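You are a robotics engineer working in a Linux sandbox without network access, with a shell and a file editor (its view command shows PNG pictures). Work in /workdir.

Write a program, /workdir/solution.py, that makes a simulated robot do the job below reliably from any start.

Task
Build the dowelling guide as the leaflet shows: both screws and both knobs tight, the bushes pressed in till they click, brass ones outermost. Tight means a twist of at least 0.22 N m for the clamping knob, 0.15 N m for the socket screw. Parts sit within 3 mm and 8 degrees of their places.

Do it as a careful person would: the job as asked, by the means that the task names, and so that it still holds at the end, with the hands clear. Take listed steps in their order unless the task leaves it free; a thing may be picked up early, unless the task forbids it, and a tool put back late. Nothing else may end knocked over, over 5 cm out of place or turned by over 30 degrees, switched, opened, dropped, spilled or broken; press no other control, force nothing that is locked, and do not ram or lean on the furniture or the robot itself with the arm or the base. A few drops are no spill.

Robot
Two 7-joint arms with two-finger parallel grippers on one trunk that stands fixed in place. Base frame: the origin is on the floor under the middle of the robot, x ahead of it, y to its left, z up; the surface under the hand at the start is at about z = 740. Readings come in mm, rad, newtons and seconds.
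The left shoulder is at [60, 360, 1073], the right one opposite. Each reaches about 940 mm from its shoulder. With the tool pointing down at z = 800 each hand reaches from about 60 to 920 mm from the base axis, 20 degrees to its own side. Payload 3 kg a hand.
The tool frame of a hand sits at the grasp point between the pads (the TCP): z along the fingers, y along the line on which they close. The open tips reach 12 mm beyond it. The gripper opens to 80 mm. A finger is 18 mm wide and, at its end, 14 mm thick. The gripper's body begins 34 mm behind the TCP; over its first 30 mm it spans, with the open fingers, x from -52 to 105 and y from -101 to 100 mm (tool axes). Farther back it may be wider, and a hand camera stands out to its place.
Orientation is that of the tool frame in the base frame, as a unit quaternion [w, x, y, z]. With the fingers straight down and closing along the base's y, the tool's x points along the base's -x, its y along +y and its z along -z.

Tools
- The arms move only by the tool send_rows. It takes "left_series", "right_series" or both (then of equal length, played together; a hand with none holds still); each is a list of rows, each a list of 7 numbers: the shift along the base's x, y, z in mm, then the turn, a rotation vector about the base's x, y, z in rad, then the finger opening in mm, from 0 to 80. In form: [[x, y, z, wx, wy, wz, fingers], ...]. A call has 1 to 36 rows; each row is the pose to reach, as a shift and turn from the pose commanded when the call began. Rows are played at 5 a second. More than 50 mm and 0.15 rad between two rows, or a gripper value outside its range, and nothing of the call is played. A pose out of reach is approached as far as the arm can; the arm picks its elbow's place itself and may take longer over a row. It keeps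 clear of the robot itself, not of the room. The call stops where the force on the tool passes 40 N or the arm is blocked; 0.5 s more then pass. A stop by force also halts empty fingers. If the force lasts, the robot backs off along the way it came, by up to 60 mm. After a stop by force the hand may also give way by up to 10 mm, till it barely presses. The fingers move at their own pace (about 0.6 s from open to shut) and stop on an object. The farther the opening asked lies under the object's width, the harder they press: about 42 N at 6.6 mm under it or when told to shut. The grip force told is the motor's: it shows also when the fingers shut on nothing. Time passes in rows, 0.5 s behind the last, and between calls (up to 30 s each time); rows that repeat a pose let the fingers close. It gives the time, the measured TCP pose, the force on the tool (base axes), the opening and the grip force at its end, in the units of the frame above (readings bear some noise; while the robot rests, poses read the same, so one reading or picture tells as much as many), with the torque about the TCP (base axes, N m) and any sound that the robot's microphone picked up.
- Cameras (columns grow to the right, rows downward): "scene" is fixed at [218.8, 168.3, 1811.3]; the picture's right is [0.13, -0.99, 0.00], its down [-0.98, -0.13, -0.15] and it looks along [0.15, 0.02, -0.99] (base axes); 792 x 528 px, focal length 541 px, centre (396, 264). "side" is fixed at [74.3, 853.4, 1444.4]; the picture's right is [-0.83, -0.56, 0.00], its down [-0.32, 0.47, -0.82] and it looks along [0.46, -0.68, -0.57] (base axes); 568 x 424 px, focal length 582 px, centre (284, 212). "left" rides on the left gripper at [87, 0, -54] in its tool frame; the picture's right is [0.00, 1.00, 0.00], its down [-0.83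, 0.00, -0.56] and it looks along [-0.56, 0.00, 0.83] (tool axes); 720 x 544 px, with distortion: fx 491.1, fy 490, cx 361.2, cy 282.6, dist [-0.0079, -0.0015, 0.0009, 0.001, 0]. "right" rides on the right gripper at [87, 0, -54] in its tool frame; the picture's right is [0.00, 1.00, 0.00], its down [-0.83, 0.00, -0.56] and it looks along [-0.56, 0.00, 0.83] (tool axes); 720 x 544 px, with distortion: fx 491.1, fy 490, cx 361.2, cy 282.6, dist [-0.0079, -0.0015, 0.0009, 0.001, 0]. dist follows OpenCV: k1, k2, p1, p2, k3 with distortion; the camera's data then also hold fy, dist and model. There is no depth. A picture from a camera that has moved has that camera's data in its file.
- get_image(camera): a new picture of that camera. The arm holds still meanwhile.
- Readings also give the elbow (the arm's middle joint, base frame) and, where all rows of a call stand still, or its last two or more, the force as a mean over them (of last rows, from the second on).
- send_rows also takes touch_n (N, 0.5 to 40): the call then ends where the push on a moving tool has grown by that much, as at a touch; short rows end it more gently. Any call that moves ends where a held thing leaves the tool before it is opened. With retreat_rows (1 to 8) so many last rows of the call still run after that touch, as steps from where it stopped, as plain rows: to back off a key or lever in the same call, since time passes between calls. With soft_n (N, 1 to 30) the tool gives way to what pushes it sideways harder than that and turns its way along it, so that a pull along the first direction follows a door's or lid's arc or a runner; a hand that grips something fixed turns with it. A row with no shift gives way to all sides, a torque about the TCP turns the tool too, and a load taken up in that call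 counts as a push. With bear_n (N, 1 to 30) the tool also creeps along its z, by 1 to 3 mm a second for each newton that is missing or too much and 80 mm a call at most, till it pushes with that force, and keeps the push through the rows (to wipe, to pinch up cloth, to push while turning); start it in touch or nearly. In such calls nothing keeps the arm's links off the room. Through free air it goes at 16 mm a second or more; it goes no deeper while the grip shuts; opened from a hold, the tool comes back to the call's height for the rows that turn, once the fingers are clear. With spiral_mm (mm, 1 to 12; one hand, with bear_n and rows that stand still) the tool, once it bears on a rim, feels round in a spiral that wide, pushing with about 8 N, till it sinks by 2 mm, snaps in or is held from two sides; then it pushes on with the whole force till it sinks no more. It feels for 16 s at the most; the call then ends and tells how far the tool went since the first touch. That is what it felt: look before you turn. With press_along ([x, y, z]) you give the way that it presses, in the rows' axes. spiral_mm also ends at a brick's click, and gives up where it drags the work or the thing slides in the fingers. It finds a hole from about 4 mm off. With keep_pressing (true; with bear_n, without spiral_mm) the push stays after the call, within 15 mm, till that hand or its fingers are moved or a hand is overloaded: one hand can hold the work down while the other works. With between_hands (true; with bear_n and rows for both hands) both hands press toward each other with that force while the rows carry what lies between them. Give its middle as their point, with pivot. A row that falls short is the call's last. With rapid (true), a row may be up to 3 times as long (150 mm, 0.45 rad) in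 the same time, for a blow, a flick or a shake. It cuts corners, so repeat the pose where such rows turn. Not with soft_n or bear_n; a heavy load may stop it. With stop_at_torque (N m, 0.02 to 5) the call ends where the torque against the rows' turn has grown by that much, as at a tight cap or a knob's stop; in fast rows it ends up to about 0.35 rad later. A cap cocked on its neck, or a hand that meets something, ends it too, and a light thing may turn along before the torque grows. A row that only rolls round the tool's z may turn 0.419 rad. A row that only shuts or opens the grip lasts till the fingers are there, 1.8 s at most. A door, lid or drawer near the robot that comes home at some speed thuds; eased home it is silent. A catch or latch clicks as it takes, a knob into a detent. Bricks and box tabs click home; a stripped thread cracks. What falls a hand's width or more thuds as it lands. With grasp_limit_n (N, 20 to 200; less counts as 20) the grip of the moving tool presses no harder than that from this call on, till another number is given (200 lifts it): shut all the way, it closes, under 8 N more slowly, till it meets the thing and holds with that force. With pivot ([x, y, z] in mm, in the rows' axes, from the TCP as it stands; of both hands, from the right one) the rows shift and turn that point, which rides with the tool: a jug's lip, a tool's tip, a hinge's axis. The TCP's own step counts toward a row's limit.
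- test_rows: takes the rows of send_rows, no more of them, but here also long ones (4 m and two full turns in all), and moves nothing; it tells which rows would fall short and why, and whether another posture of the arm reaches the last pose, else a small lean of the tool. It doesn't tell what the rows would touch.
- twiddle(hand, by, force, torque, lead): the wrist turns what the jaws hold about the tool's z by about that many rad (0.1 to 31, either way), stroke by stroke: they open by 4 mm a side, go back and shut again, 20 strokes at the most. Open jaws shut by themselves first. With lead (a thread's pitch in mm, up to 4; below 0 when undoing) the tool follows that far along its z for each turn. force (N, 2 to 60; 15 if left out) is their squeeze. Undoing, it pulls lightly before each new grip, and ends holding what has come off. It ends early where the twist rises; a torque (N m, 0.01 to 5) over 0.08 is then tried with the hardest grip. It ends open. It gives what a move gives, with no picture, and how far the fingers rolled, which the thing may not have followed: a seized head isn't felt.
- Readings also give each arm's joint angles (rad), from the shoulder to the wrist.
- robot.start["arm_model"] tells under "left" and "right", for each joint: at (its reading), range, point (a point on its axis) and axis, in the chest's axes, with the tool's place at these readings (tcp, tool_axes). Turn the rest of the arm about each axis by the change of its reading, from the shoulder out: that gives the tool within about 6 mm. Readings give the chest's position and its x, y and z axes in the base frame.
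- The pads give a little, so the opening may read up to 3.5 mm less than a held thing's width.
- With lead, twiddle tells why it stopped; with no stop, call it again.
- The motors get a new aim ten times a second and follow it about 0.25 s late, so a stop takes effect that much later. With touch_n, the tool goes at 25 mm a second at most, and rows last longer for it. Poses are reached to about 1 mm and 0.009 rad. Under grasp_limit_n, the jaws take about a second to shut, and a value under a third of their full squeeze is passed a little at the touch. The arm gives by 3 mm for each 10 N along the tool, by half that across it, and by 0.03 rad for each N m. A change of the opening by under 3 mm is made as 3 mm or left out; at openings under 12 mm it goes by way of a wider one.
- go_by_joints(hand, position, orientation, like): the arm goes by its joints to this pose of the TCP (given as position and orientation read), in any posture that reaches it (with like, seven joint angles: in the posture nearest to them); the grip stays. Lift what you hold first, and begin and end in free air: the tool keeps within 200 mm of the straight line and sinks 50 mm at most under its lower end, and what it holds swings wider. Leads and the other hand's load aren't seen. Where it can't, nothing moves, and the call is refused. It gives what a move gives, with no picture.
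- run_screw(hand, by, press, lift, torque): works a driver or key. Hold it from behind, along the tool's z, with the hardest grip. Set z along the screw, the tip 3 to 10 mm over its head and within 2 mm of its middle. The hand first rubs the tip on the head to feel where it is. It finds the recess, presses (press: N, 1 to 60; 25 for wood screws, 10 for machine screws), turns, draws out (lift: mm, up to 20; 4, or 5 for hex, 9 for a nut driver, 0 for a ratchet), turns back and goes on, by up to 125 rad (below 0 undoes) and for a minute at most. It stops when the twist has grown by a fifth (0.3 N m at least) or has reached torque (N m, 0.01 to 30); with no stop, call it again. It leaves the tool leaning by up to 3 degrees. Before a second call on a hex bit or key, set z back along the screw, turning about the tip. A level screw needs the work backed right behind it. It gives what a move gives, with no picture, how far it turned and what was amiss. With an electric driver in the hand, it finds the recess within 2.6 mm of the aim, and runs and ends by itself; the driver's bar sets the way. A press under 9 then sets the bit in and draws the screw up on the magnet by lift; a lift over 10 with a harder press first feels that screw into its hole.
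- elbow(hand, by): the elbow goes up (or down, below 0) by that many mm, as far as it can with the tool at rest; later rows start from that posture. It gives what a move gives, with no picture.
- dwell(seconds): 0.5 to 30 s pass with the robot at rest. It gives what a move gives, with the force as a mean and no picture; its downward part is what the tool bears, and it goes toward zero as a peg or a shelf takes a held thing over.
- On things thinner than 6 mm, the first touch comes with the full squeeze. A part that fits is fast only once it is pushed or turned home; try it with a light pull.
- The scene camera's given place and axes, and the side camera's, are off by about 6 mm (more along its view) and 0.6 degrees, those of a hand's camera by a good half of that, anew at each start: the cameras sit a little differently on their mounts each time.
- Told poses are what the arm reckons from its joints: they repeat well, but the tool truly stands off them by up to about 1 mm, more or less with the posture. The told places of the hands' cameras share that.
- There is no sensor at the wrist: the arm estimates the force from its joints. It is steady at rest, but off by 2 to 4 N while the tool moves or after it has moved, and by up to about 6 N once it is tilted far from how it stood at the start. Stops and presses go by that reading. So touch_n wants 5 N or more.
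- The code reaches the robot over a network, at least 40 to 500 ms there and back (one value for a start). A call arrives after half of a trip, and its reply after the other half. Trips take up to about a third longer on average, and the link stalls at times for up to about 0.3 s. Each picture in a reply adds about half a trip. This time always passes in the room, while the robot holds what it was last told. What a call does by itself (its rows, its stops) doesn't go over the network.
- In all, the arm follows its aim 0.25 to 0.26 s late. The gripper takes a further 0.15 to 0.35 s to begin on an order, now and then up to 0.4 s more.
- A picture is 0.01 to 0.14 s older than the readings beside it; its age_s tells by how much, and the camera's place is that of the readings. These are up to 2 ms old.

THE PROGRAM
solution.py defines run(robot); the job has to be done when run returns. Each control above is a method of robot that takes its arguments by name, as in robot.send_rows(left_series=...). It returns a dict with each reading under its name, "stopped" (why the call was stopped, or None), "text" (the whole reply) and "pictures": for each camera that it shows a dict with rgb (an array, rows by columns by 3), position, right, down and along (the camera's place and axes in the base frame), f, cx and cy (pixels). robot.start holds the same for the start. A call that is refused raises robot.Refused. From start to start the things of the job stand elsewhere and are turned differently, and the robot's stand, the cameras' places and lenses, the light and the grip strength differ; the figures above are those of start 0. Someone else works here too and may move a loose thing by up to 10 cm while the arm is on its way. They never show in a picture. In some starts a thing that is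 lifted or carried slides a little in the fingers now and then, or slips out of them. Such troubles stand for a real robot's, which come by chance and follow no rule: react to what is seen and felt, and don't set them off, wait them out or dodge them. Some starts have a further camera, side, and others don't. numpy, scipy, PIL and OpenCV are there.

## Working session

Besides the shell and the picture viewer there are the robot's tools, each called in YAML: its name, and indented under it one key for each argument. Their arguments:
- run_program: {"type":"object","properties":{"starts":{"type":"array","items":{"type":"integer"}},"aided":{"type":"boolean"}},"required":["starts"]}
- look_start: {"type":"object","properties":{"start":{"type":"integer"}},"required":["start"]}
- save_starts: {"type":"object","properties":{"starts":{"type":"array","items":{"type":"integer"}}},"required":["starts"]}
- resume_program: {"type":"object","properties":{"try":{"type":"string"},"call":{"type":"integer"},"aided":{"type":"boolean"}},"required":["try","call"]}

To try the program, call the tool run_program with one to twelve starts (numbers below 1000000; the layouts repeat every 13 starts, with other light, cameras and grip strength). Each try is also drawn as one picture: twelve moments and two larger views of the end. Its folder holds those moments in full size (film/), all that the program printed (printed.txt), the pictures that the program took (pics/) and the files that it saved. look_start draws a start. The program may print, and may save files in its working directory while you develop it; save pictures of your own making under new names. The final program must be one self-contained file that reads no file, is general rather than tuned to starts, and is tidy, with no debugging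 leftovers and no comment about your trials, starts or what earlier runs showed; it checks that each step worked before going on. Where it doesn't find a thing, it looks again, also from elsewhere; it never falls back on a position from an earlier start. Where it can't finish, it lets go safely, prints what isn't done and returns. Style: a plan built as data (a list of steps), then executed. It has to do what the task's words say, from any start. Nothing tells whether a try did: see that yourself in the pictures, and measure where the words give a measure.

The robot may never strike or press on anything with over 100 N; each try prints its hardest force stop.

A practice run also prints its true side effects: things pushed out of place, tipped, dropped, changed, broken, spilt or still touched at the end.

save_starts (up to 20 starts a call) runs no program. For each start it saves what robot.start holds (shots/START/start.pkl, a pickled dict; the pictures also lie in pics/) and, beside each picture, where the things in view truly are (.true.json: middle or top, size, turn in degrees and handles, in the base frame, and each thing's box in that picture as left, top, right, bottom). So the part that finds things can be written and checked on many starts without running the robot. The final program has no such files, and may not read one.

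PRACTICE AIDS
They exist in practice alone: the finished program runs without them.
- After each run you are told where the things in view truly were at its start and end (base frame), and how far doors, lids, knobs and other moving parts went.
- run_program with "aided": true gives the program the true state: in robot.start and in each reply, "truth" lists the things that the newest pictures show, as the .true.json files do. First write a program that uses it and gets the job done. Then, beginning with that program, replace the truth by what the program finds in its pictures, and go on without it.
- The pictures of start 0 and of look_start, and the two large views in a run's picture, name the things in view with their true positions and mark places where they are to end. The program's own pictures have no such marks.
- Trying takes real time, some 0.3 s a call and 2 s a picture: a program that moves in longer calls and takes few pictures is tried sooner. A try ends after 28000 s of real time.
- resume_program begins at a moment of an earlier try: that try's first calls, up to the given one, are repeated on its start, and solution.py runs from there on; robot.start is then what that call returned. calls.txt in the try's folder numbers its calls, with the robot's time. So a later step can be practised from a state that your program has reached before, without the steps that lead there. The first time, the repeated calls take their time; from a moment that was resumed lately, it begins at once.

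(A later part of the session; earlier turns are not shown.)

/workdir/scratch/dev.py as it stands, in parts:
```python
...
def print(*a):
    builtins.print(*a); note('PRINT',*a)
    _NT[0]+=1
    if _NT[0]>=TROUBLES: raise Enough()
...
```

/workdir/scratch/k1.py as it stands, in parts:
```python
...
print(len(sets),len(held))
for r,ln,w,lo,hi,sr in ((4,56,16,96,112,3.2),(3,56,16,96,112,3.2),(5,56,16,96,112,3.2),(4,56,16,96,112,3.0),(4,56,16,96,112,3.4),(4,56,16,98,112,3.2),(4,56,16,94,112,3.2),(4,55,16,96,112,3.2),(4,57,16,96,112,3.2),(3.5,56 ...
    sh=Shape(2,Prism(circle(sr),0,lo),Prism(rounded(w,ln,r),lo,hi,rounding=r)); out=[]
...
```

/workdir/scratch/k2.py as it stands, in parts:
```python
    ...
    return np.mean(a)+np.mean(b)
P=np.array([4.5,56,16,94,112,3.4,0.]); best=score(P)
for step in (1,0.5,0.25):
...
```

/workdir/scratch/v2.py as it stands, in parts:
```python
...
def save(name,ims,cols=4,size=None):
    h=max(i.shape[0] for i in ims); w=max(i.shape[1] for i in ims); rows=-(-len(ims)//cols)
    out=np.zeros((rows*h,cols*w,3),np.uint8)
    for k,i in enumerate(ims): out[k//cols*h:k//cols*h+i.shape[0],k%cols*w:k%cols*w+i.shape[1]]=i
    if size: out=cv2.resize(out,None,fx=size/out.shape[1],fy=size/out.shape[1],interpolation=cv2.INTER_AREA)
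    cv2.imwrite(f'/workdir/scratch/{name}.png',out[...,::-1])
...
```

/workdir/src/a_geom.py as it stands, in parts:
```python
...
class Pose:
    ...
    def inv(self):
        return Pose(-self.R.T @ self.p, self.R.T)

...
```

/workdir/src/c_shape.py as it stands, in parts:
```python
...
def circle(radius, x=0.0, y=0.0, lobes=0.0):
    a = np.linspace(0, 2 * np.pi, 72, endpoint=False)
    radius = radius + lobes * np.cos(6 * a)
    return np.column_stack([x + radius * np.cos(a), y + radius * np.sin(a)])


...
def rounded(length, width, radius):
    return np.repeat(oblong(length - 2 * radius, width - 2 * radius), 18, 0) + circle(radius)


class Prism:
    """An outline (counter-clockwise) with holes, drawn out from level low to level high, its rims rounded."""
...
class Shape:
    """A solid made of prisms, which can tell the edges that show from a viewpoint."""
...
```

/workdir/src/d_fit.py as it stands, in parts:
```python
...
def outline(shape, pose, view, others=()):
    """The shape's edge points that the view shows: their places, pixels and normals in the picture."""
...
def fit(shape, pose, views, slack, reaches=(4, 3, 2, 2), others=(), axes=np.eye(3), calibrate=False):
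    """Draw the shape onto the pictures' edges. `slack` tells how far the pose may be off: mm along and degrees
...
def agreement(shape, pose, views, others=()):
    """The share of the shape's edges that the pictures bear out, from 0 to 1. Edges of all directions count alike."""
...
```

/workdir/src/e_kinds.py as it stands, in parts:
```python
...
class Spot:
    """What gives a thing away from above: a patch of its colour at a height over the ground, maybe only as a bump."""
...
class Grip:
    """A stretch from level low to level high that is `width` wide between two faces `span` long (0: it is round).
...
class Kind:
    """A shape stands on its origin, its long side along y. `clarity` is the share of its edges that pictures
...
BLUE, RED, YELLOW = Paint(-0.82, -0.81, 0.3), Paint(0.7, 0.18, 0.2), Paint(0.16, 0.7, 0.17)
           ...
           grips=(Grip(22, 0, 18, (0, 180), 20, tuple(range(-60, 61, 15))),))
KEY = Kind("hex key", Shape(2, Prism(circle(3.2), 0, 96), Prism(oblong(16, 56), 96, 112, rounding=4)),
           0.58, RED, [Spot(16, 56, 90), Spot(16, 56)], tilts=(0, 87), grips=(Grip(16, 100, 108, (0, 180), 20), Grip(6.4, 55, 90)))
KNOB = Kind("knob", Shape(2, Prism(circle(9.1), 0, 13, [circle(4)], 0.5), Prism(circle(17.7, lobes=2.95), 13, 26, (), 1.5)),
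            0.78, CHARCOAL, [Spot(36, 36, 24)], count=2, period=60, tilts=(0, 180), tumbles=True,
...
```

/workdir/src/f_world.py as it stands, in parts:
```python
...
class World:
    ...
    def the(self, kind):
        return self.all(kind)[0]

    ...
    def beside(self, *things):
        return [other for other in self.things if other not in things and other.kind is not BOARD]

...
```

View /workdir/scratch/o.png

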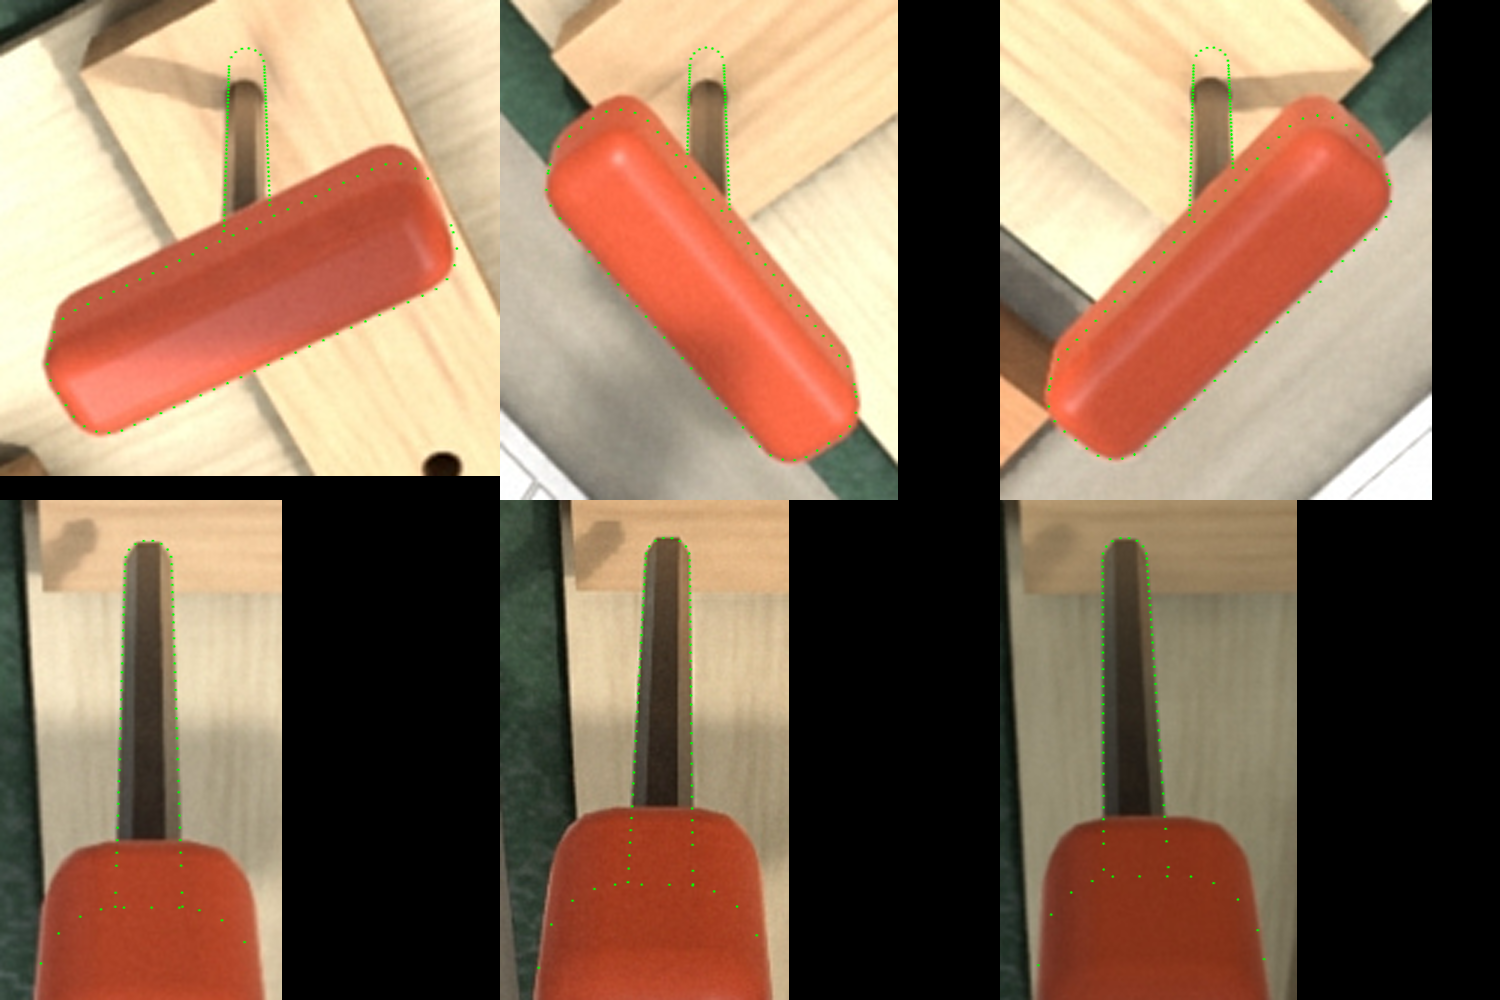

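```bash
cd /workdir; sed -i 's/P=np.array(\[4.5,56,16,94,112,3.4,0.\])/P=np.array([5,56,16,90,112,3.4,0.])/' scratch/k2.py; python3 scratch/k2.py
```

```text
4 94
5
1 [  5.   56.   16.   90.  111.    3.4  -2. ] 1.7235529548704387
1 [  5.   56.   16.   90.  111.    3.4  -2. ] 1.7235529548704387
0.5 [  5.   56.   16.   90.  111.5   3.4  -1.5] 1.7379390602169513
0.5 [  5.   56.   16.   90.  111.5   3.4  -1.5] 1.7379390602169513
0.25 [  5.25  56.    16.    89.75 111.5    3.4   -1.5 ] 1.7763028083940848
0.25 [  5.25  56.    16.    89.75 111.5    3.4   -1.5 ] 1.7763028083940848
[0.9  0.92 0.87 0.86] [0.92 0.93 0.89 0.91 0.8 ]
```

```bash
cd /workdir; python3 - <<'E'
p='src/e_kinds.py'; s=open(p).read()
a=s.index('KEY = Kind'); b=s.index('KNOB = Kind')
s=s[:a]+'''KEY = Kind("hex key", Shape(2, Prism(circle(3.2, lobes=0.25), 0, 90), Prism(rounded(16, 56, 5.2), 90, 112, rounding=5.2)),
           0.78, RED, [Spot(16, 56, 90), Spot(16, 56)], tilts=(0, 87), grips=(Grip(16, 95, 107, (0, 180), 20), Grip(6.4, 55, 85)))
'''+s[b:]
open(p,'w').write(s)
s=open('scratch/k1.py').read()
s=s[:s.index('for r,ln,w')]+'''
sh=KEY.shape
for s,k,V,pose,tr,W in sets:
    o=W.beside(W.the(KEY)); p=fit(sh,pose,V,(3,3,3,3,3,10),(6,4,3,2),o); print(agreement(sh,p,V,o),p(56*Z)-tr['centre'])
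for slack in ((0.25,0.2,1,0.3,2,0.3),(0.5,0.2,1,1,2,0.3),(1,0.3,2,2,2,0.3)):
  out2=[]
  for s,k,v,pose,tr,W in held:
    p=fit(sh,pose,[v],slack,(14,10,6,4,3,3),axes=v.tool.R); p=fit(sh,p,[v],slack,(6,4,3,3),axes=v.tool.R); out2.append([agreement(sh,p,[v]),*(v.tool.R.T@(p(56*Z)-tr['centre'])),p.tilt-tr['tilt']])
  print(slack,np.mean(out2,0),np.std(out2,0),np.abs(out2).max(0))
print([(h[0],h[1],np.round(o,1).tolist()) for h,o in zip(held,out2)][::8])
'''
open('scratch/k3.py','w').write(s)
E
python3 scratch/k3.py
```

```text
4 94
0.8800105870985871 [ 0.02  0.29 -0.56]
0.9312137607136596 [-0.06  0.14 -0.57]
0.9326001583465404 [-0.19 -0.04 -0.33]
0.9174520794417016 [ 0.15 -0.13 -0.36]
(0.25, 0.2, 1, 0.3, 2, 0.3) [ 0.79 -1.42  0.07  2.98 -0.16] [0.13 0.73 0.49 2.21 1.05] [0.98 3.54 1.2  8.51 3.06]
(0.5, 0.2, 1, 1, 2, 0.3) [ 0.79 -1.34  0.06  2.86 -0.14] [0.14 0.71 0.5  2.18 1.01] [0.97 4.01 1.31 8.04 3.28]
(1, 0.3, 2, 2, 2, 0.3) [ 0.8  -1.18  0.07  2.47 -0.15] [0.14 0.67 0.51 2.15 1.02] [0.98 3.22 1.52 7.94 3.  ]
[(28, 70, [1.0, -0.6, -0.4, 0.0, 0.3]), (28, 78, [0.9, -1.0, -0.2, 1.6, 0.0]), (28, 86, [0.7, -2.2, 0.5, -1.1, 3.0]), (35, 54, [1.0, -0.3, 0.0, 0.7, 0.3]), (35, 62, [0.9, -0.5, -0.3, 2.2, -0.0]), (35, 70, [0.8, -1.9, 0.5, 0.0, 0.8]), (35, 78, [0.7, -0.9, -0.6, 6.4, -1.3]), (37, 74, [0.6, -1.3, -0.4, 5.5, -1.5]), (37, 82, [0.7, -2.4, -0.4, 0.5, 1.8]), (38, 77, [0.6, -1.0, 0.5, 3.3, -1.4]), (38, 85, [0.8, -2.2, 0.6, -2.2, -0.6]), (38, 111, [1.0, -1.3, 0.8, 0.7, -0.6])]
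```

```bash
cd /workdir; python3 - <<'E'
s=open('scratch/k1.py').read()
s=s[:s.index('for r,ln,w')]+'''
sh=KEY.shape; ims=[]
for s,k,v,pose,tr,W in held:
    if (s,k) in ((35,54),(35,62),(35,78),(37,74),(37,82),(38,85),(28,86),(38,111)):
        p=pose
        for _ in range(3): p=fit(sh,p,[v],(1,0.3,2,2,2,0.3),(14,10,6,4,3,3),axes=v.tool.R)
        print(s,k,v.tag,round(agreement(sh,p,[v]),2),'true in tool',v.tool.inv()(tr['centre']),'fit',v.tool.inv()(p(56*Z)),'axis',v.tool.R.T@p.axis,tr['tilt'],'tool lean',180-v.tool.tilt)
        im=v.rgb.copy()
        for q in outline(sh,p,v)[1]: cv2.circle(im,(int(round(q[0]*16)),int(round(q[1]*16))),10,(0,255,0),-1,cv2.LINE_AA,4)
        ims.append(im[150:,260:460].repeat(2,0).repeat(2,1)[:,:])
save('o',ims,4)
'''
open('scratch/k4.py','w').write(s)
E
python3 scratch/k4.py
```

```text
4 94
28 86 aim_at 0.75 true in tool [ 2.8  -0.46 46.49] fit [ 0.24  0.06 43.5 ] axis [ 0.07 -0.   -1.  ] 2 tool lean 3.145500611028922
35 54 pick 0.98 true in tool [ 1.77  0.37 48.58] fit [ 1.58  0.38 49.15] axis [ 0.01 -0.01 -1.  ] 0 tool lean 0.5740216683049937
35 62 aim_at 0.96 true in tool [ 2.56  0.57 47.87] fit [ 2.11  0.23 49.96] axis [-0.02 -0.   -1.  ] 3 tool lean 4.299601950258079
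35 78 aim_at 0.66 true in tool [ 2.76  0.71 47.12] fit [ 1.99  0.11 53.43] axis [ 0. -0. -1.] 2 tool lean 0.6860925769619541
37 74 aim_at 0.59 true in tool [ 2.4   0.48 48.6 ] fit [ 0.73  0.15 54.68] axis [ 0.01 -0.   -1.  ] 2 tool lean 1.3753788125116273
37 82 drive 0.69 true in tool [ 2.41  0.43 48.41] fit [-0.7   0.09 48.13] axis [ 0.04 -0.   -1.  ] 3 tool lean 3.964201760899755
38 85 drive 0.73 true in tool [ 1.39 -1.36 50.15] fit [-1.87 -0.75 46.33] axis [ 0.09  0.02 -1.  ] 3 tool lean 1.803709310976842
38 111 pick 0.95 true in tool [ 3.06 -1.03 47.93] fit [ 1.93 -0.23 48.31] axis [-0.01  0.   -1.  ] 1 tool lean 0.6137606035574379
```

View /workdir/scratch/o.png

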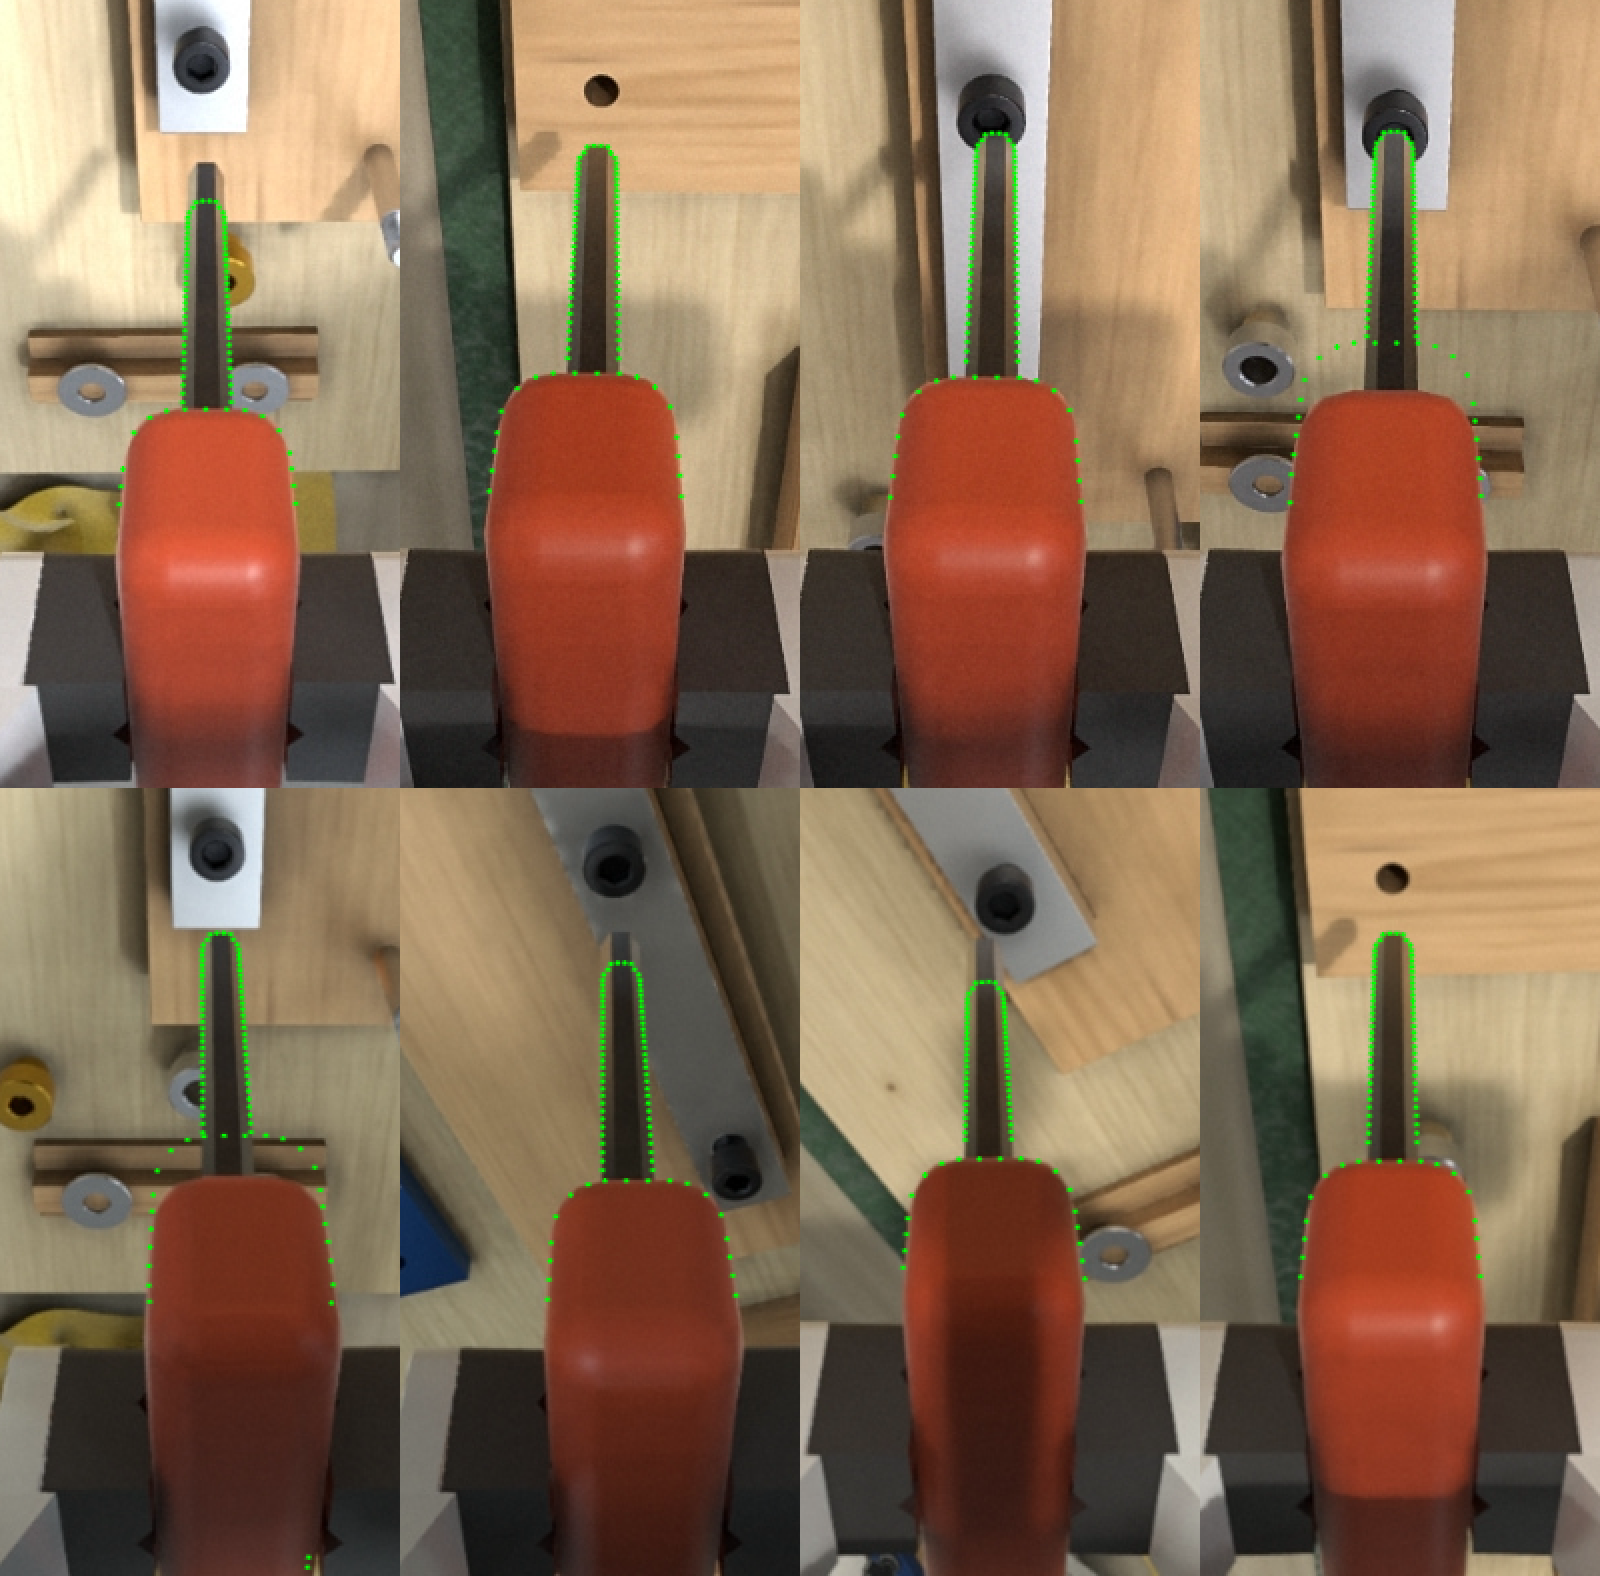

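```bash
cd /workdir; ls; wc -l src/*.py; ls scratch | tr '\n' ' '; ls runs | tail -20
```

```text
__pycache__
pics
runs
scratch
shots
solution.py
src
start0
   89 src/a_geom.py
  125 src/b_view.py
  119 src/c_shape.py
   70 src/d_fit.py
  129 src/e_kinds.py
  150 src/f_world.py
  170 src/g_find.py
  128 src/h_hand.py
  229 src/i_grasp.py
  413 src/j_cell.py
  209 src/k_steps.py
 1831 total
P0.pkl P1.pkl P2.pkl P3.pkl a.txt all.py b.txt base0.py c14.0.npy c14.1.npy c15.0.npy c15.1.npy c16.0.npy c16.1.npy c17.0.npy c17.1.npy c18.0.npy c18.1.npy c19.0.npy c19.1.npy c20.0.npy c20.1.npy c21.0.npy c21.1.npy c22.0.npy c22.1.npy c23.0.npy c23.1.npy c24.0.npy c24.1.npy c25.0.npy c25.1.npy dev.py j1.py k1.py k2.py k3.py k4.py lv.py m1.png m2.png mk.sh mont.py mount0L.npy mount0L1.npy mounts.pkl o.png o1.txt o2.png o2.txt sh.py t1.py t10.py t11.py t12.py t13.py t2.py t3.py t4.py t5.py t6.py t7.py t8.py t9.py tints.pkl tr.sh u1.py u10.py u2.py u3.py u4.py u5.py u6.py u7.py u8.py u9.py v0.py v1.py v2.py w0.pkl w1.pkl w10.pkl w11.pkl w12.pkl w14.0.pkl w14.1.pkl w15.0.pkl w15.1.pkl w16.0.pkl w16.1.pkl w17.0.pkl w17.1.pkl w18.0.pkl w18.1.pkl w19.0.pkl w19.1.pkl w2.pkl w20.0.pkl w20.1.pkl w21.0.pkl w21.1.pkl w22.0.pkl w22.1.pkl w23.0.pkl w23.1.pkl w24.0.pkl w24.1.pkl w25.0.pkl w25.1.pkl w3.pkl w5.pkl w6.pkl w7.pkl w8.pkl w9.pkl x1.py x2.py x3.py x4.py x5.py x6.py x7.py x8.py x9.py 021_start17
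021_start18
021_start19
021_start20
021_start21
021_start22
021_start23
021_start24
021_start25
022_start14
023_start26
023_start28
023_start29
023_start30
023_start31
023_start33
023_start34
023_start35
023_start37
023_start38
```

```bash
cd /workdir; cat src/a_geom.py src/b_view.py src/c_shape.py src/d_fit.py
```

```text
from dataclasses import dataclass, replace
from functools import cache

import cv2
import numpy as np
from scipy import ndimage
from scipy.spatial.transform import Rotation

X, Y, Z = np.eye(3)


# ---------------------------------------------------------------- geometry

def unit(v):
    v = np.asarray(v, float)
    return v / np.maximum(np.linalg.norm(v, axis=-1, keepdims=True), 1e-9)


def rot(vector):
    return cv2.Rodrigues(np.asarray(vector, float))[0]


def rotvec(matrix):
    return Rotation.from_matrix(matrix).as_rotvec()


def turn(axis, degrees):
    return rot(unit(axis) * np.radians(degrees))


def angle(a, b):
    """Degrees between two directions."""
    return float(np.degrees(np.arccos(np.clip(unit(a) @ unit(b), -1, 1))))


def swing(a, b):
    """The shortest rotation that takes direction a to direction b."""
    axis = np.cross(a, b)
    if np.linalg.norm(axis) < 1e-6:
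        axis = np.cross(a, X if abs(unit(a)[0]) < 0.9 else Y)
    return turn(axis, angle(a, b))


def heading(v):
    return float(np.degrees(np.arctan2(v[1], v[0])))


def wrap(degrees, period=360.0):
    return (degrees + period / 2) % period - period / 2


def lattice(*ticks):
    return np.stack(np.meshgrid(*ticks, indexing="ij"), -1)


class Pose:
    """A rigid placement: rotation R, then shift p (mm)."""

    def __init__(self, p=(0, 0, 0), R=None):
        self.p = np.array(p, float)
        self.R = np.eye(3) if R is None else np.array(R, float)

    def __call__(self, points):
        return np.asarray(points, float) @ self.R.T + self.p

    def __matmul__(self, other):
        return Pose(self(other.p), self.R @ other.R)

    def inv(self):
        return Pose(-self.R.T @ self.p, self.R.T)

    def shifted(self, shift):
        return Pose(self.p + shift, self.R)

    def turned(self, R, about=None):
        about = self.p if about is None else np.asarray(about, float)
        return Pose(about + R @ (self.p - about), R @ self.R)

    @property
    def axis(self):
        return self.R[:, 2]

    @property
    def tilt(self):
        return angle(self.axis, Z)

    @property
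    def yaw(self):
        return heading(self.R[:, 0])


# ---------------------------------------------------------------- pictures

CAMERA = Pose((87, 0, -54), np.column_stack([Y, (-0.8272, 0, -0.5619), (-0.5619, 0, 0.8272)]))   # in the tool frame


def box_corners(x, y, z):
    return np.array([(a, b, c) for a in x for b in y for c in z], float)


def sampled(image, pixels):
    grid = np.asarray(pixels, np.float32).reshape(len(pixels), -1, 2)
    found = cv2.remap(image, grid[..., 0], grid[..., 1], cv2.INTER_LINEAR, borderMode=cv2.BORDER_REPLICATE)
    return found.reshape(*pixels.shape[:-1], *image.shape[2:]).astype(np.float32)


class View:
    """A hand camera's picture. The hand's bias and its camera's mount (shift and rotation in the camera's
    axes) correct the told place; its white is the colour that the work board has in this camera."""

    def __init__(self, picture, hand):
        self.rgb, self.opening, self.white = np.asarray(picture["rgb"]), hand.width, hand.white
        self.height, self.width = self.rgb.shape[:2]
        self.focal = np.array([picture["f"], picture.get("fy", picture["f"])], float)
        self.centre = np.array([picture["cx"], picture["cy"]], float)
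        self.dist = np.array(picture.get("dist", np.zeros(5)), float)
        u, _, vt = np.linalg.svd(np.column_stack([picture[k] for k in ("right", "down", "along")]))
        self.told = Pose(picture["position"] + hand.bias, u @ vt)
        self.tool = self.told @ CAMERA.inv()
        self.remount(hand.mount)
        coarse = np.log(cv2.blur(self.rgb[..., 1], (8, 8))[::16, ::16] + np.float32(6))
        self.light = np.maximum(ndimage.percentile_filter(coarse, 75, 11), np.percentile(coarse, 75) - 0.4)

    def remount(self, mount):
        self.mount = np.array(mount, float)
        self.pose = self.told @ Pose(mount[:3], rot(mount[3:]))
        self.fingers = np.zeros((self.height, self.width), np.uint8)
        for side in (1, -1):
            inner = side * (self.opening / 2 - 0.5)
            corners = np.vstack([box_corners((-11, 11), (inner, inner + side * 18), (13,)),
                                 box_corners((-13, 14), (inner, inner + side * 36), (-30,))])
            cv2.fillConvexPoly(self.fingers, cv2.convexHull(self.project(self.tool(corners)).astype(np.int32)), 1)

    def depth(self, points):
        return (np.asarray(points, float) - self.pose.p) @ self.pose.axis

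    def project(self, points):
        local = (np.asarray(points, float) - self.pose.p) @ self.pose.R
        x, y = (local[..., k] / np.maximum(local[..., 2], 1.0) for k in (0, 1))
        k1, k2, p1, p2, k3 = self.dist
        r2 = np.minimum(x * x + y * y, 2.0)
        radial = 1 + r2 * (k1 + r2 * (k2 + r2 * k3))
        bent = np.stack([x * radial + 2 * p1 * x * y + p2 * (r2 + 2 * x * x),
                         y * radial + 2 * p2 * x * y + p1 * (r2 + 2 * y * y)], -1)
        return bent * self.focal + self.centre

    def rays(self, pixels):
        flat = (np.asarray(pixels, float).reshape(-1, 1, 2) - self.centre) / self.focal
        flat = cv2.undistortPoints(flat, np.eye(3), self.dist).reshape(-1, 2)
        return unit(np.column_stack([flat, np.ones(len(flat))]) @ self.pose.R.T)

    def on_level(self, pixels, z):
        """Where the pixels' rays meet the level z."""
        rays = self.rays(pixels)
        return self.pose.p + rays * ((z - self.pose.p[2]) / rays[:, 2:])

    def sees(self, points, margin=4):
        """Which points lie in the picture and not behind a finger."""
        pixels = self.project(points)
        inside = ((pixels >= margin) & (pixels < (self.width - margin, self.height - margin))).all(-1)
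        column, row = (np.clip(pixels[..., k], 0, size - 1).astype(int) for k, size in enumerate((self.width, self.height)))
        between = np.abs((points - self.tool.p) @ self.tool.R[:, 1]) < self.opening / 2 - 0.5
        return inside & (between | (self.fingers[row, column] == 0))

    def colours(self, pixels):
        return sampled(self.rgb, pixels)

    def tints(self, points):
        """At these points, as logarithms: redness and yellowness against the board's, brightness against that around."""
        pixels = self.project(points)
        red, green, blue = np.moveaxis(np.log(self.colours(pixels) + 6), -1, 0)
        return np.stack([red - green - self.white[0], green - blue - self.white[1], green - sampled(self.light, pixels / 16)], -1)

    def edges_near(self, pixels, normals, reach):
        """Along each normal: the offset (px) and the contrast of the clearest edge, nearer ones preferred."""
        steps = np.arange(-reach - 2, reach + 2.1, 0.5)
        along = normals[:, ::-1] * (1, -1)
        line = pixels[:, None] + normals[:, None] * steps[:, None]
        profile = sum((self.colours(line + k * along[:, None]) / 255) ** 1.5 for k in (-1.2, 0, 1.2)) / 3
        profile = (profile[:, :-2] + profile[:, 1:-1] + profile[:, 2:]) / 3
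        slope = np.linalg.norm(profile[:, 4:] - profile[:, :-4], axis=2)
        level = np.log(profile + 0.04)
        contrast = np.linalg.norm(level[:, 5:-1] - level[:, 1:-5], axis=2)
        contrast *= (slope[:, 1:-1] >= slope[:, :-2]) & (slope[:, 1:-1] > slope[:, 2:])
        steps = steps[4:-4]
        merit = np.sqrt(contrast) * np.exp(-0.5 * (steps / (0.8 * reach)) ** 2)
        rows, best = np.arange(len(pixels)), merit.argmax(1)
        before, top, after = (slope[rows, best + k] for k in range(3))
        fine = 0.25 * (before - after) / np.minimum(before - 2 * top + after, -1e-6)
        return steps[best] + np.clip(fine, -0.25, 0.25), contrast[rows, best]


class EdgeMap:
    """How clear an edge of each direction is round a point of a view, smeared by about 2 mm."""
    DIRECTIONS = 8

    def __init__(self, view, centre, radius):
        scale = view.focal[0] / view.depth(centre)
        self.size = 2 * int(1.5 * radius * scale) + 1
        self.corner = np.round(view.project(centre)) - self.size // 2
        pixels = lattice(np.arange(self.size), np.arange(self.size))[..., ::-1] + self.corner
        level = cv2.GaussianBlur(np.log((view.colours(pixels) / 255) ** 1.5 + 0.04), (0, 0), 0.8)
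        dx, dy = (cv2.Sobel(level, cv2.CV_32F, *order, scale=0.3) for order in ((1, 0), (0, 1)))
        turns = np.arange(self.DIRECTIONS) * np.pi / self.DIRECTIONS
        across = [np.linalg.norm(float(np.cos(a)) * dx + float(np.sin(a)) * dy, axis=2) for a in turns]
        smear = np.ones((2 * round(0.7 * scale) + 1,) * 2)
        layers = [np.clip((across[k] - 1.5 * across[k - self.DIRECTIONS // 2]) / 0.3, 0, 1) for k in range(len(turns))]
        self.clarity = np.ravel([cv2.GaussianBlur(cv2.dilate(layer, smear), (0, 0), 0.7 * scale) for layer in layers])

    def total(self, pixels, normals, shifts):
        """The sum over the edge points, for each shift (px) of them all."""
        direction = np.round(np.arctan2(normals[:, 1], normals[:, 0]) * self.DIRECTIONS / np.pi) % self.DIRECTIONS
        first = (direction * self.size ** 2 + np.round(pixels - self.corner) @ (1, self.size)).astype(int)
        return self.clarity.take(first[:, None] + (np.round(shifts) @ (1, self.size)).astype(int), mode="clip").sum(0)


# ---------------------------------------------------------------- shapes

def circle(radius, x=0.0, y=0.0, lobes=0.0):
    a = np.linspace(0, 2 * np.pi, 72, endpoint=False)
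    radius = radius + lobes * np.cos(6 * a)
    return np.column_stack([x + radius * np.cos(a), y + radius * np.sin(a)])


def oblong(length, width, x=0.0, y=0.0):
    return np.array([[1, 1], [-1, 1], [-1, -1], [1, -1]]) * (length / 2, width / 2) + (x, y)


def rounded(length, width, radius):
    return np.repeat(oblong(length - 2 * radius, width - 2 * radius), 18, 0) + circle(radius)


class Prism:
    """An outline (counter-clockwise) with holes, drawn out from level low to level high, its rims rounded."""
    CELL = 0.25

    def __init__(self, outline, low, high, holes=(), rounding=0.0):
        self.outline, self.low, self.high, self.holes, self.rounding = outline, low, high, holes, rounding
        self.corner = outline.min(0) - 1
        self.mask = np.zeros(np.ceil((outline.max(0) + 1 - self.corner) / self.CELL).astype(int)[::-1], np.uint8)
        for value, ring in [(1, outline)] + [(0, hole) for hole in holes]:
            cv2.fillPoly(self.mask, [np.round((ring - self.corner) / self.CELL).astype(np.int32)], value)

    def contains(self, points):
        inside = (points[..., 2] > self.low) & (points[..., 2] < self.high)
        cell = np.round((points[inside][:, :2] - self.corner) / self.CELL).astype(int)
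        ix, iy = (np.clip(cell[:, k], 0, self.mask.shape[1 - k] - 1) for k in (0, 1))
        inside[inside] = self.mask[iy, ix] > 0
        return inside

    def rims(self, spacing):
        """Points on the upper and lower rims: place, tangent, the normals of the two faces that meet there,
        the rounding, and whether the rim is a hole's."""
        for ring, is_hole in [(self.outline, False)] + [(hole[::-1], True) for hole in self.holes]:
            closed = np.vstack([ring, ring[:1]])
            run = np.r_[0, np.cumsum(np.linalg.norm(np.diff(closed, axis=0), axis=1))]
            count = max(16, int(run[-1] / spacing))
            at = (np.arange(count) + 0.5) * run[-1] / count
            xy = np.column_stack([np.interp(at, run, closed[:, k]) for k in (0, 1)])
            tangent = np.pad(unit(np.diff(closed, axis=0))[np.searchsorted(run, at) - 1], ((0, 0), (0, 1)))
            for level, up in ((self.high, 1), (self.low, -1)):
                yield (np.column_stack([xy, np.full(count, level)]), tangent, np.cross(tangent, Z),
                       np.tile(up * Z, (count, 1)), np.full(count, self.rounding), np.full(count, is_hole))

    def uprights(self, eye, spacing):
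        """Points on the upright lines that show from eye: outlines against the background, and corners."""
        sides = np.roll(self.outline, -1, 0) - self.outline
        offset = eye[:2] - self.outline
        facing = sides[:, 1] * offset[:, 0] - sides[:, 0] * offset[:, 1] > 0
        before = np.roll(facing, 1)
        corners = self.outline[facing | before if len(sides) == 4 else facing != before]
        height = self.high - self.low - 2 * self.rounding
        count = max(1, int(height / spacing))
        levels = self.low + self.rounding + (np.arange(count) + 0.5) * height / count
        return np.column_stack([np.repeat(corners, count, 0), np.tile(levels, len(corners))])

    def skin(self, spacing):
        """Points all over the surface, the holes left closed."""
        ring = np.vstack([rim[0] for rim in self.rims(spacing) if not rim[5][0] and rim[3][0, 2] > 0])[:, :2]
        face = lattice(*(np.arange(a, b, spacing) for a, b in zip(self.outline.min(0), self.outline.max(0))))
        filled = Prism(self.outline, -1, 1).contains(np.pad(face, ((0, 0), (0, 0), (0, 1))))
        levels = np.linspace(self.low, self.high, 2 + int((self.high - self.low) / spacing))
        layers = [(ring, level) for level in levels] + [(face[filled], self.low), (face[filled], self.high)]
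        return np.vstack([np.column_stack([xy, np.full(len(xy), level)]) for xy, level in layers])


class Shape:
    """A solid made of prisms, which can tell the edges that show from a viewpoint."""
    MARCH = np.array([0.8, 1.3, 2, 3, 4, 5.5, 7, 9, 11, 13.5, 16, 19, 22, 26, 30, 35, 41, 48, 56, 65, 75, 86])

    def __init__(self, spacing, *prisms):
        self.prisms, self.spacing = prisms, spacing
        rims = [np.concatenate(column) for column in zip(*(rim for prism in prisms for rim in prism.rims(spacing)))]
        point, _, side, cap = rims[:4]
        covered = self.contains(point - 0.4 * side + 0.4 * cap)
        flush = self.contains(point + 0.4 * side - 0.4 * cap) | covered & ~self.contains(point + 0.4 * side + 0.4 * cap)
        rims[4] = rims[4] * ~covered
        self.rims = [column[~flush] for column in rims]
        self.skin = np.vstack([prism.skin(1.4) for prism in prisms]).astype(np.float32)
        self.sample = np.random.default_rng(0).permutation(self.skin)[:400].astype(float)
        self.middle = self.skin[:, 2].max() / 2 * Z
        self.radius = float(np.linalg.norm(self.skin - self.middle, axis=1).max())

    def contains(self, points):
        return np.any([prism.contains(points) for prism in self.prisms], axis=0)

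    def hides(self, points, eye):
        return self.contains(points[:, None] + unit(eye - points)[:, None] * self.MARCH[:, None]).any(1)

    def screens(self, points, eye):
        """Like hides, for points of other things."""
        sight = unit(eye - points)
        nearest = ((self.middle - points) * sight).sum(1)
        close = np.linalg.norm(points + nearest[:, None] * sight - self.middle, axis=1) < self.radius
        runs = nearest[close, None] + np.arange(-self.radius, self.radius, 1.8)
        close[close] = (self.contains(points[close, None] + sight[close, None] * runs[..., None]) & (runs > 1.5)).any(1)
        return close

    def edges(self, eye):
        """Points on the edges that show from eye, and their tangents."""
        point, tangent, side, cap, rounding, hole = self.rims
        sight = unit(eye - point)
        cap_shows, side_shows = (sight * cap).sum(1) > 0.05, (sight * side).sum(1) > 0.05
        crease = cap_shows & side_shows
        keep = (cap_shows | side_shows & ~hole) & ~(crease & (rounding > 2))
        keep[keep] = ~self.hides((point + 0.3 * side + 0.3 * cap)[keep], eye)
        grazed = unit(np.cross(tangent, sight))
        grazed *= np.sign((grazed * (side + cap)).sum(1, keepdims=True))
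        point = point + rounding[:, None] * (np.where(crease[:, None], unit(side + cap), grazed) - side - cap)
        upright = np.vstack([prism.uprights(eye, self.spacing) for prism in self.prisms])
        aside = 0.45 * unit(np.cross(eye - upright, Z))
        upright = upright[~(self.hides(upright + aside, eye) & self.hides(upright - aside, eye))]
        return np.vstack([point[keep], upright]), np.vstack([tangent[keep], np.tile(Z, (len(upright), 1))])


# ---------------------------------------------------------------- fitting shapes to pictures

def shown(points, view, others):
    """Which points the view shows, past the other things."""
    keep = view.sees(points)
    for other in others:
        local = other.pose.inv()
        keep[keep] = ~other.shape.screens(local(points[keep]), local(view.pose.p))
    return keep


def outline(shape, pose, view, others=()):
    """The shape's edge points that the view shows: their places, pixels and normals in the picture."""
    points, tangents = shape.edges(pose.inv()(view.pose.p))
    points, tangents = pose(points), tangents @ pose.R.T
    pixels = view.project(points)
    ahead = view.project(points + tangents) - pixels
    keep = shown(points, view, others) & (np.linalg.norm(ahead, axis=1) * view.depth(points) > 0.25 * view.focal[0])
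    return points[keep], pixels[keep], unit(ahead[keep])[:, ::-1] * (1, -1)


def fit(shape, pose, views, slack, reaches=(4, 3, 2, 2), others=(), axes=np.eye(3), calibrate=False):
    """Draw the shape onto the pictures' edges. `slack` tells how far the pose may be off: mm along and degrees
    about the given axes. With `calibrate`, the mount of the views' camera is fitted as well."""
    start = pose
    stiffness = 1 / np.r_[slack[:3], np.radians(slack[3:]), [4] * 3, [0.01] * 3] ** 2
    for reach in reaches:
        middle = pose(shape.middle)
        rows, offsets, weights = [np.zeros((0, 12))], [[]], [[]]
        for view in views:
            points, pixels, normals = outline(shape, pose, view, others)
            if len(points) < 8:
                continue
            offset, contrast = view.edges_near(pixels, normals, reach)
            local = (points - view.pose.p) @ view.pose.R
            slope = normals * view.focal / local[:, 2:]
            slope = np.column_stack([slope, -(slope * local[:, :2]).sum(1) / local[:, 2]])
            pull = slope @ view.pose.R.T
            rows.append(np.hstack([pull @ axes, np.cross(points - middle, pull) @ axes, -slope, -np.cross(local, slope)]))
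            offsets.append(offset)
            weights.append(np.minimum(contrast / 0.3, 1) ** 2 * min(1, 60 / len(points)))
        size = 12 if calibrate else 6
        rows, offsets, weights = np.vstack(rows)[:, :size], np.concatenate(offsets), np.concatenate(weights)
        moved = np.r_[(middle - start(shape.middle)) @ axes, rotvec(pose.R @ start.R.T) @ axes, views[0].mount]
        step = np.zeros(size)
        for scale in (reach, reach / 2, reach / 4, reach / 5):
            trusted = rows.T * weights / (1 + ((offsets - rows @ step) / scale) ** 2)
            step = np.linalg.solve(trusted @ rows + np.diag(stiffness[:size]),
                                   trusted @ offsets - (stiffness * moved)[:size])
        pose = pose.turned(rot(axes @ step[3:6]), middle).shifted(axes @ step[:3])
        if calibrate:
            for view in views:
                view.remount(moved[6:] + step[6:])
    return pose


def agreement(shape, pose, views, others=()):
    """The share of the shape's edges that the pictures bear out, from 0 to 1. Edges of all directions count alike."""
    marks, counts = np.zeros(4), np.full(4, 1e-3)
    for view in views:
        points, pixels, normals = outline(shape, pose, view, others)
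        if len(points) >= 8:
            tolerance = max(1.0, 0.25 * view.focal[0] / view.depth(points).mean())
            offset, contrast = view.edges_near(pixels, normals, 2 * tolerance)
            direction = np.round(np.arctan2(normals[:, 1], normals[:, 0]) * 4 / np.pi).astype(int) % 4
            marks += np.bincount(direction, np.minimum(contrast / 0.3, 1) * np.exp(-0.5 * (offset / tolerance) ** 2), 4)
            counts += np.bincount(direction, minlength=4)
    return float(np.average((marks / counts) ** 0.5, weights=np.minimum(counts, counts.sum() / 10)) ** 2)
```

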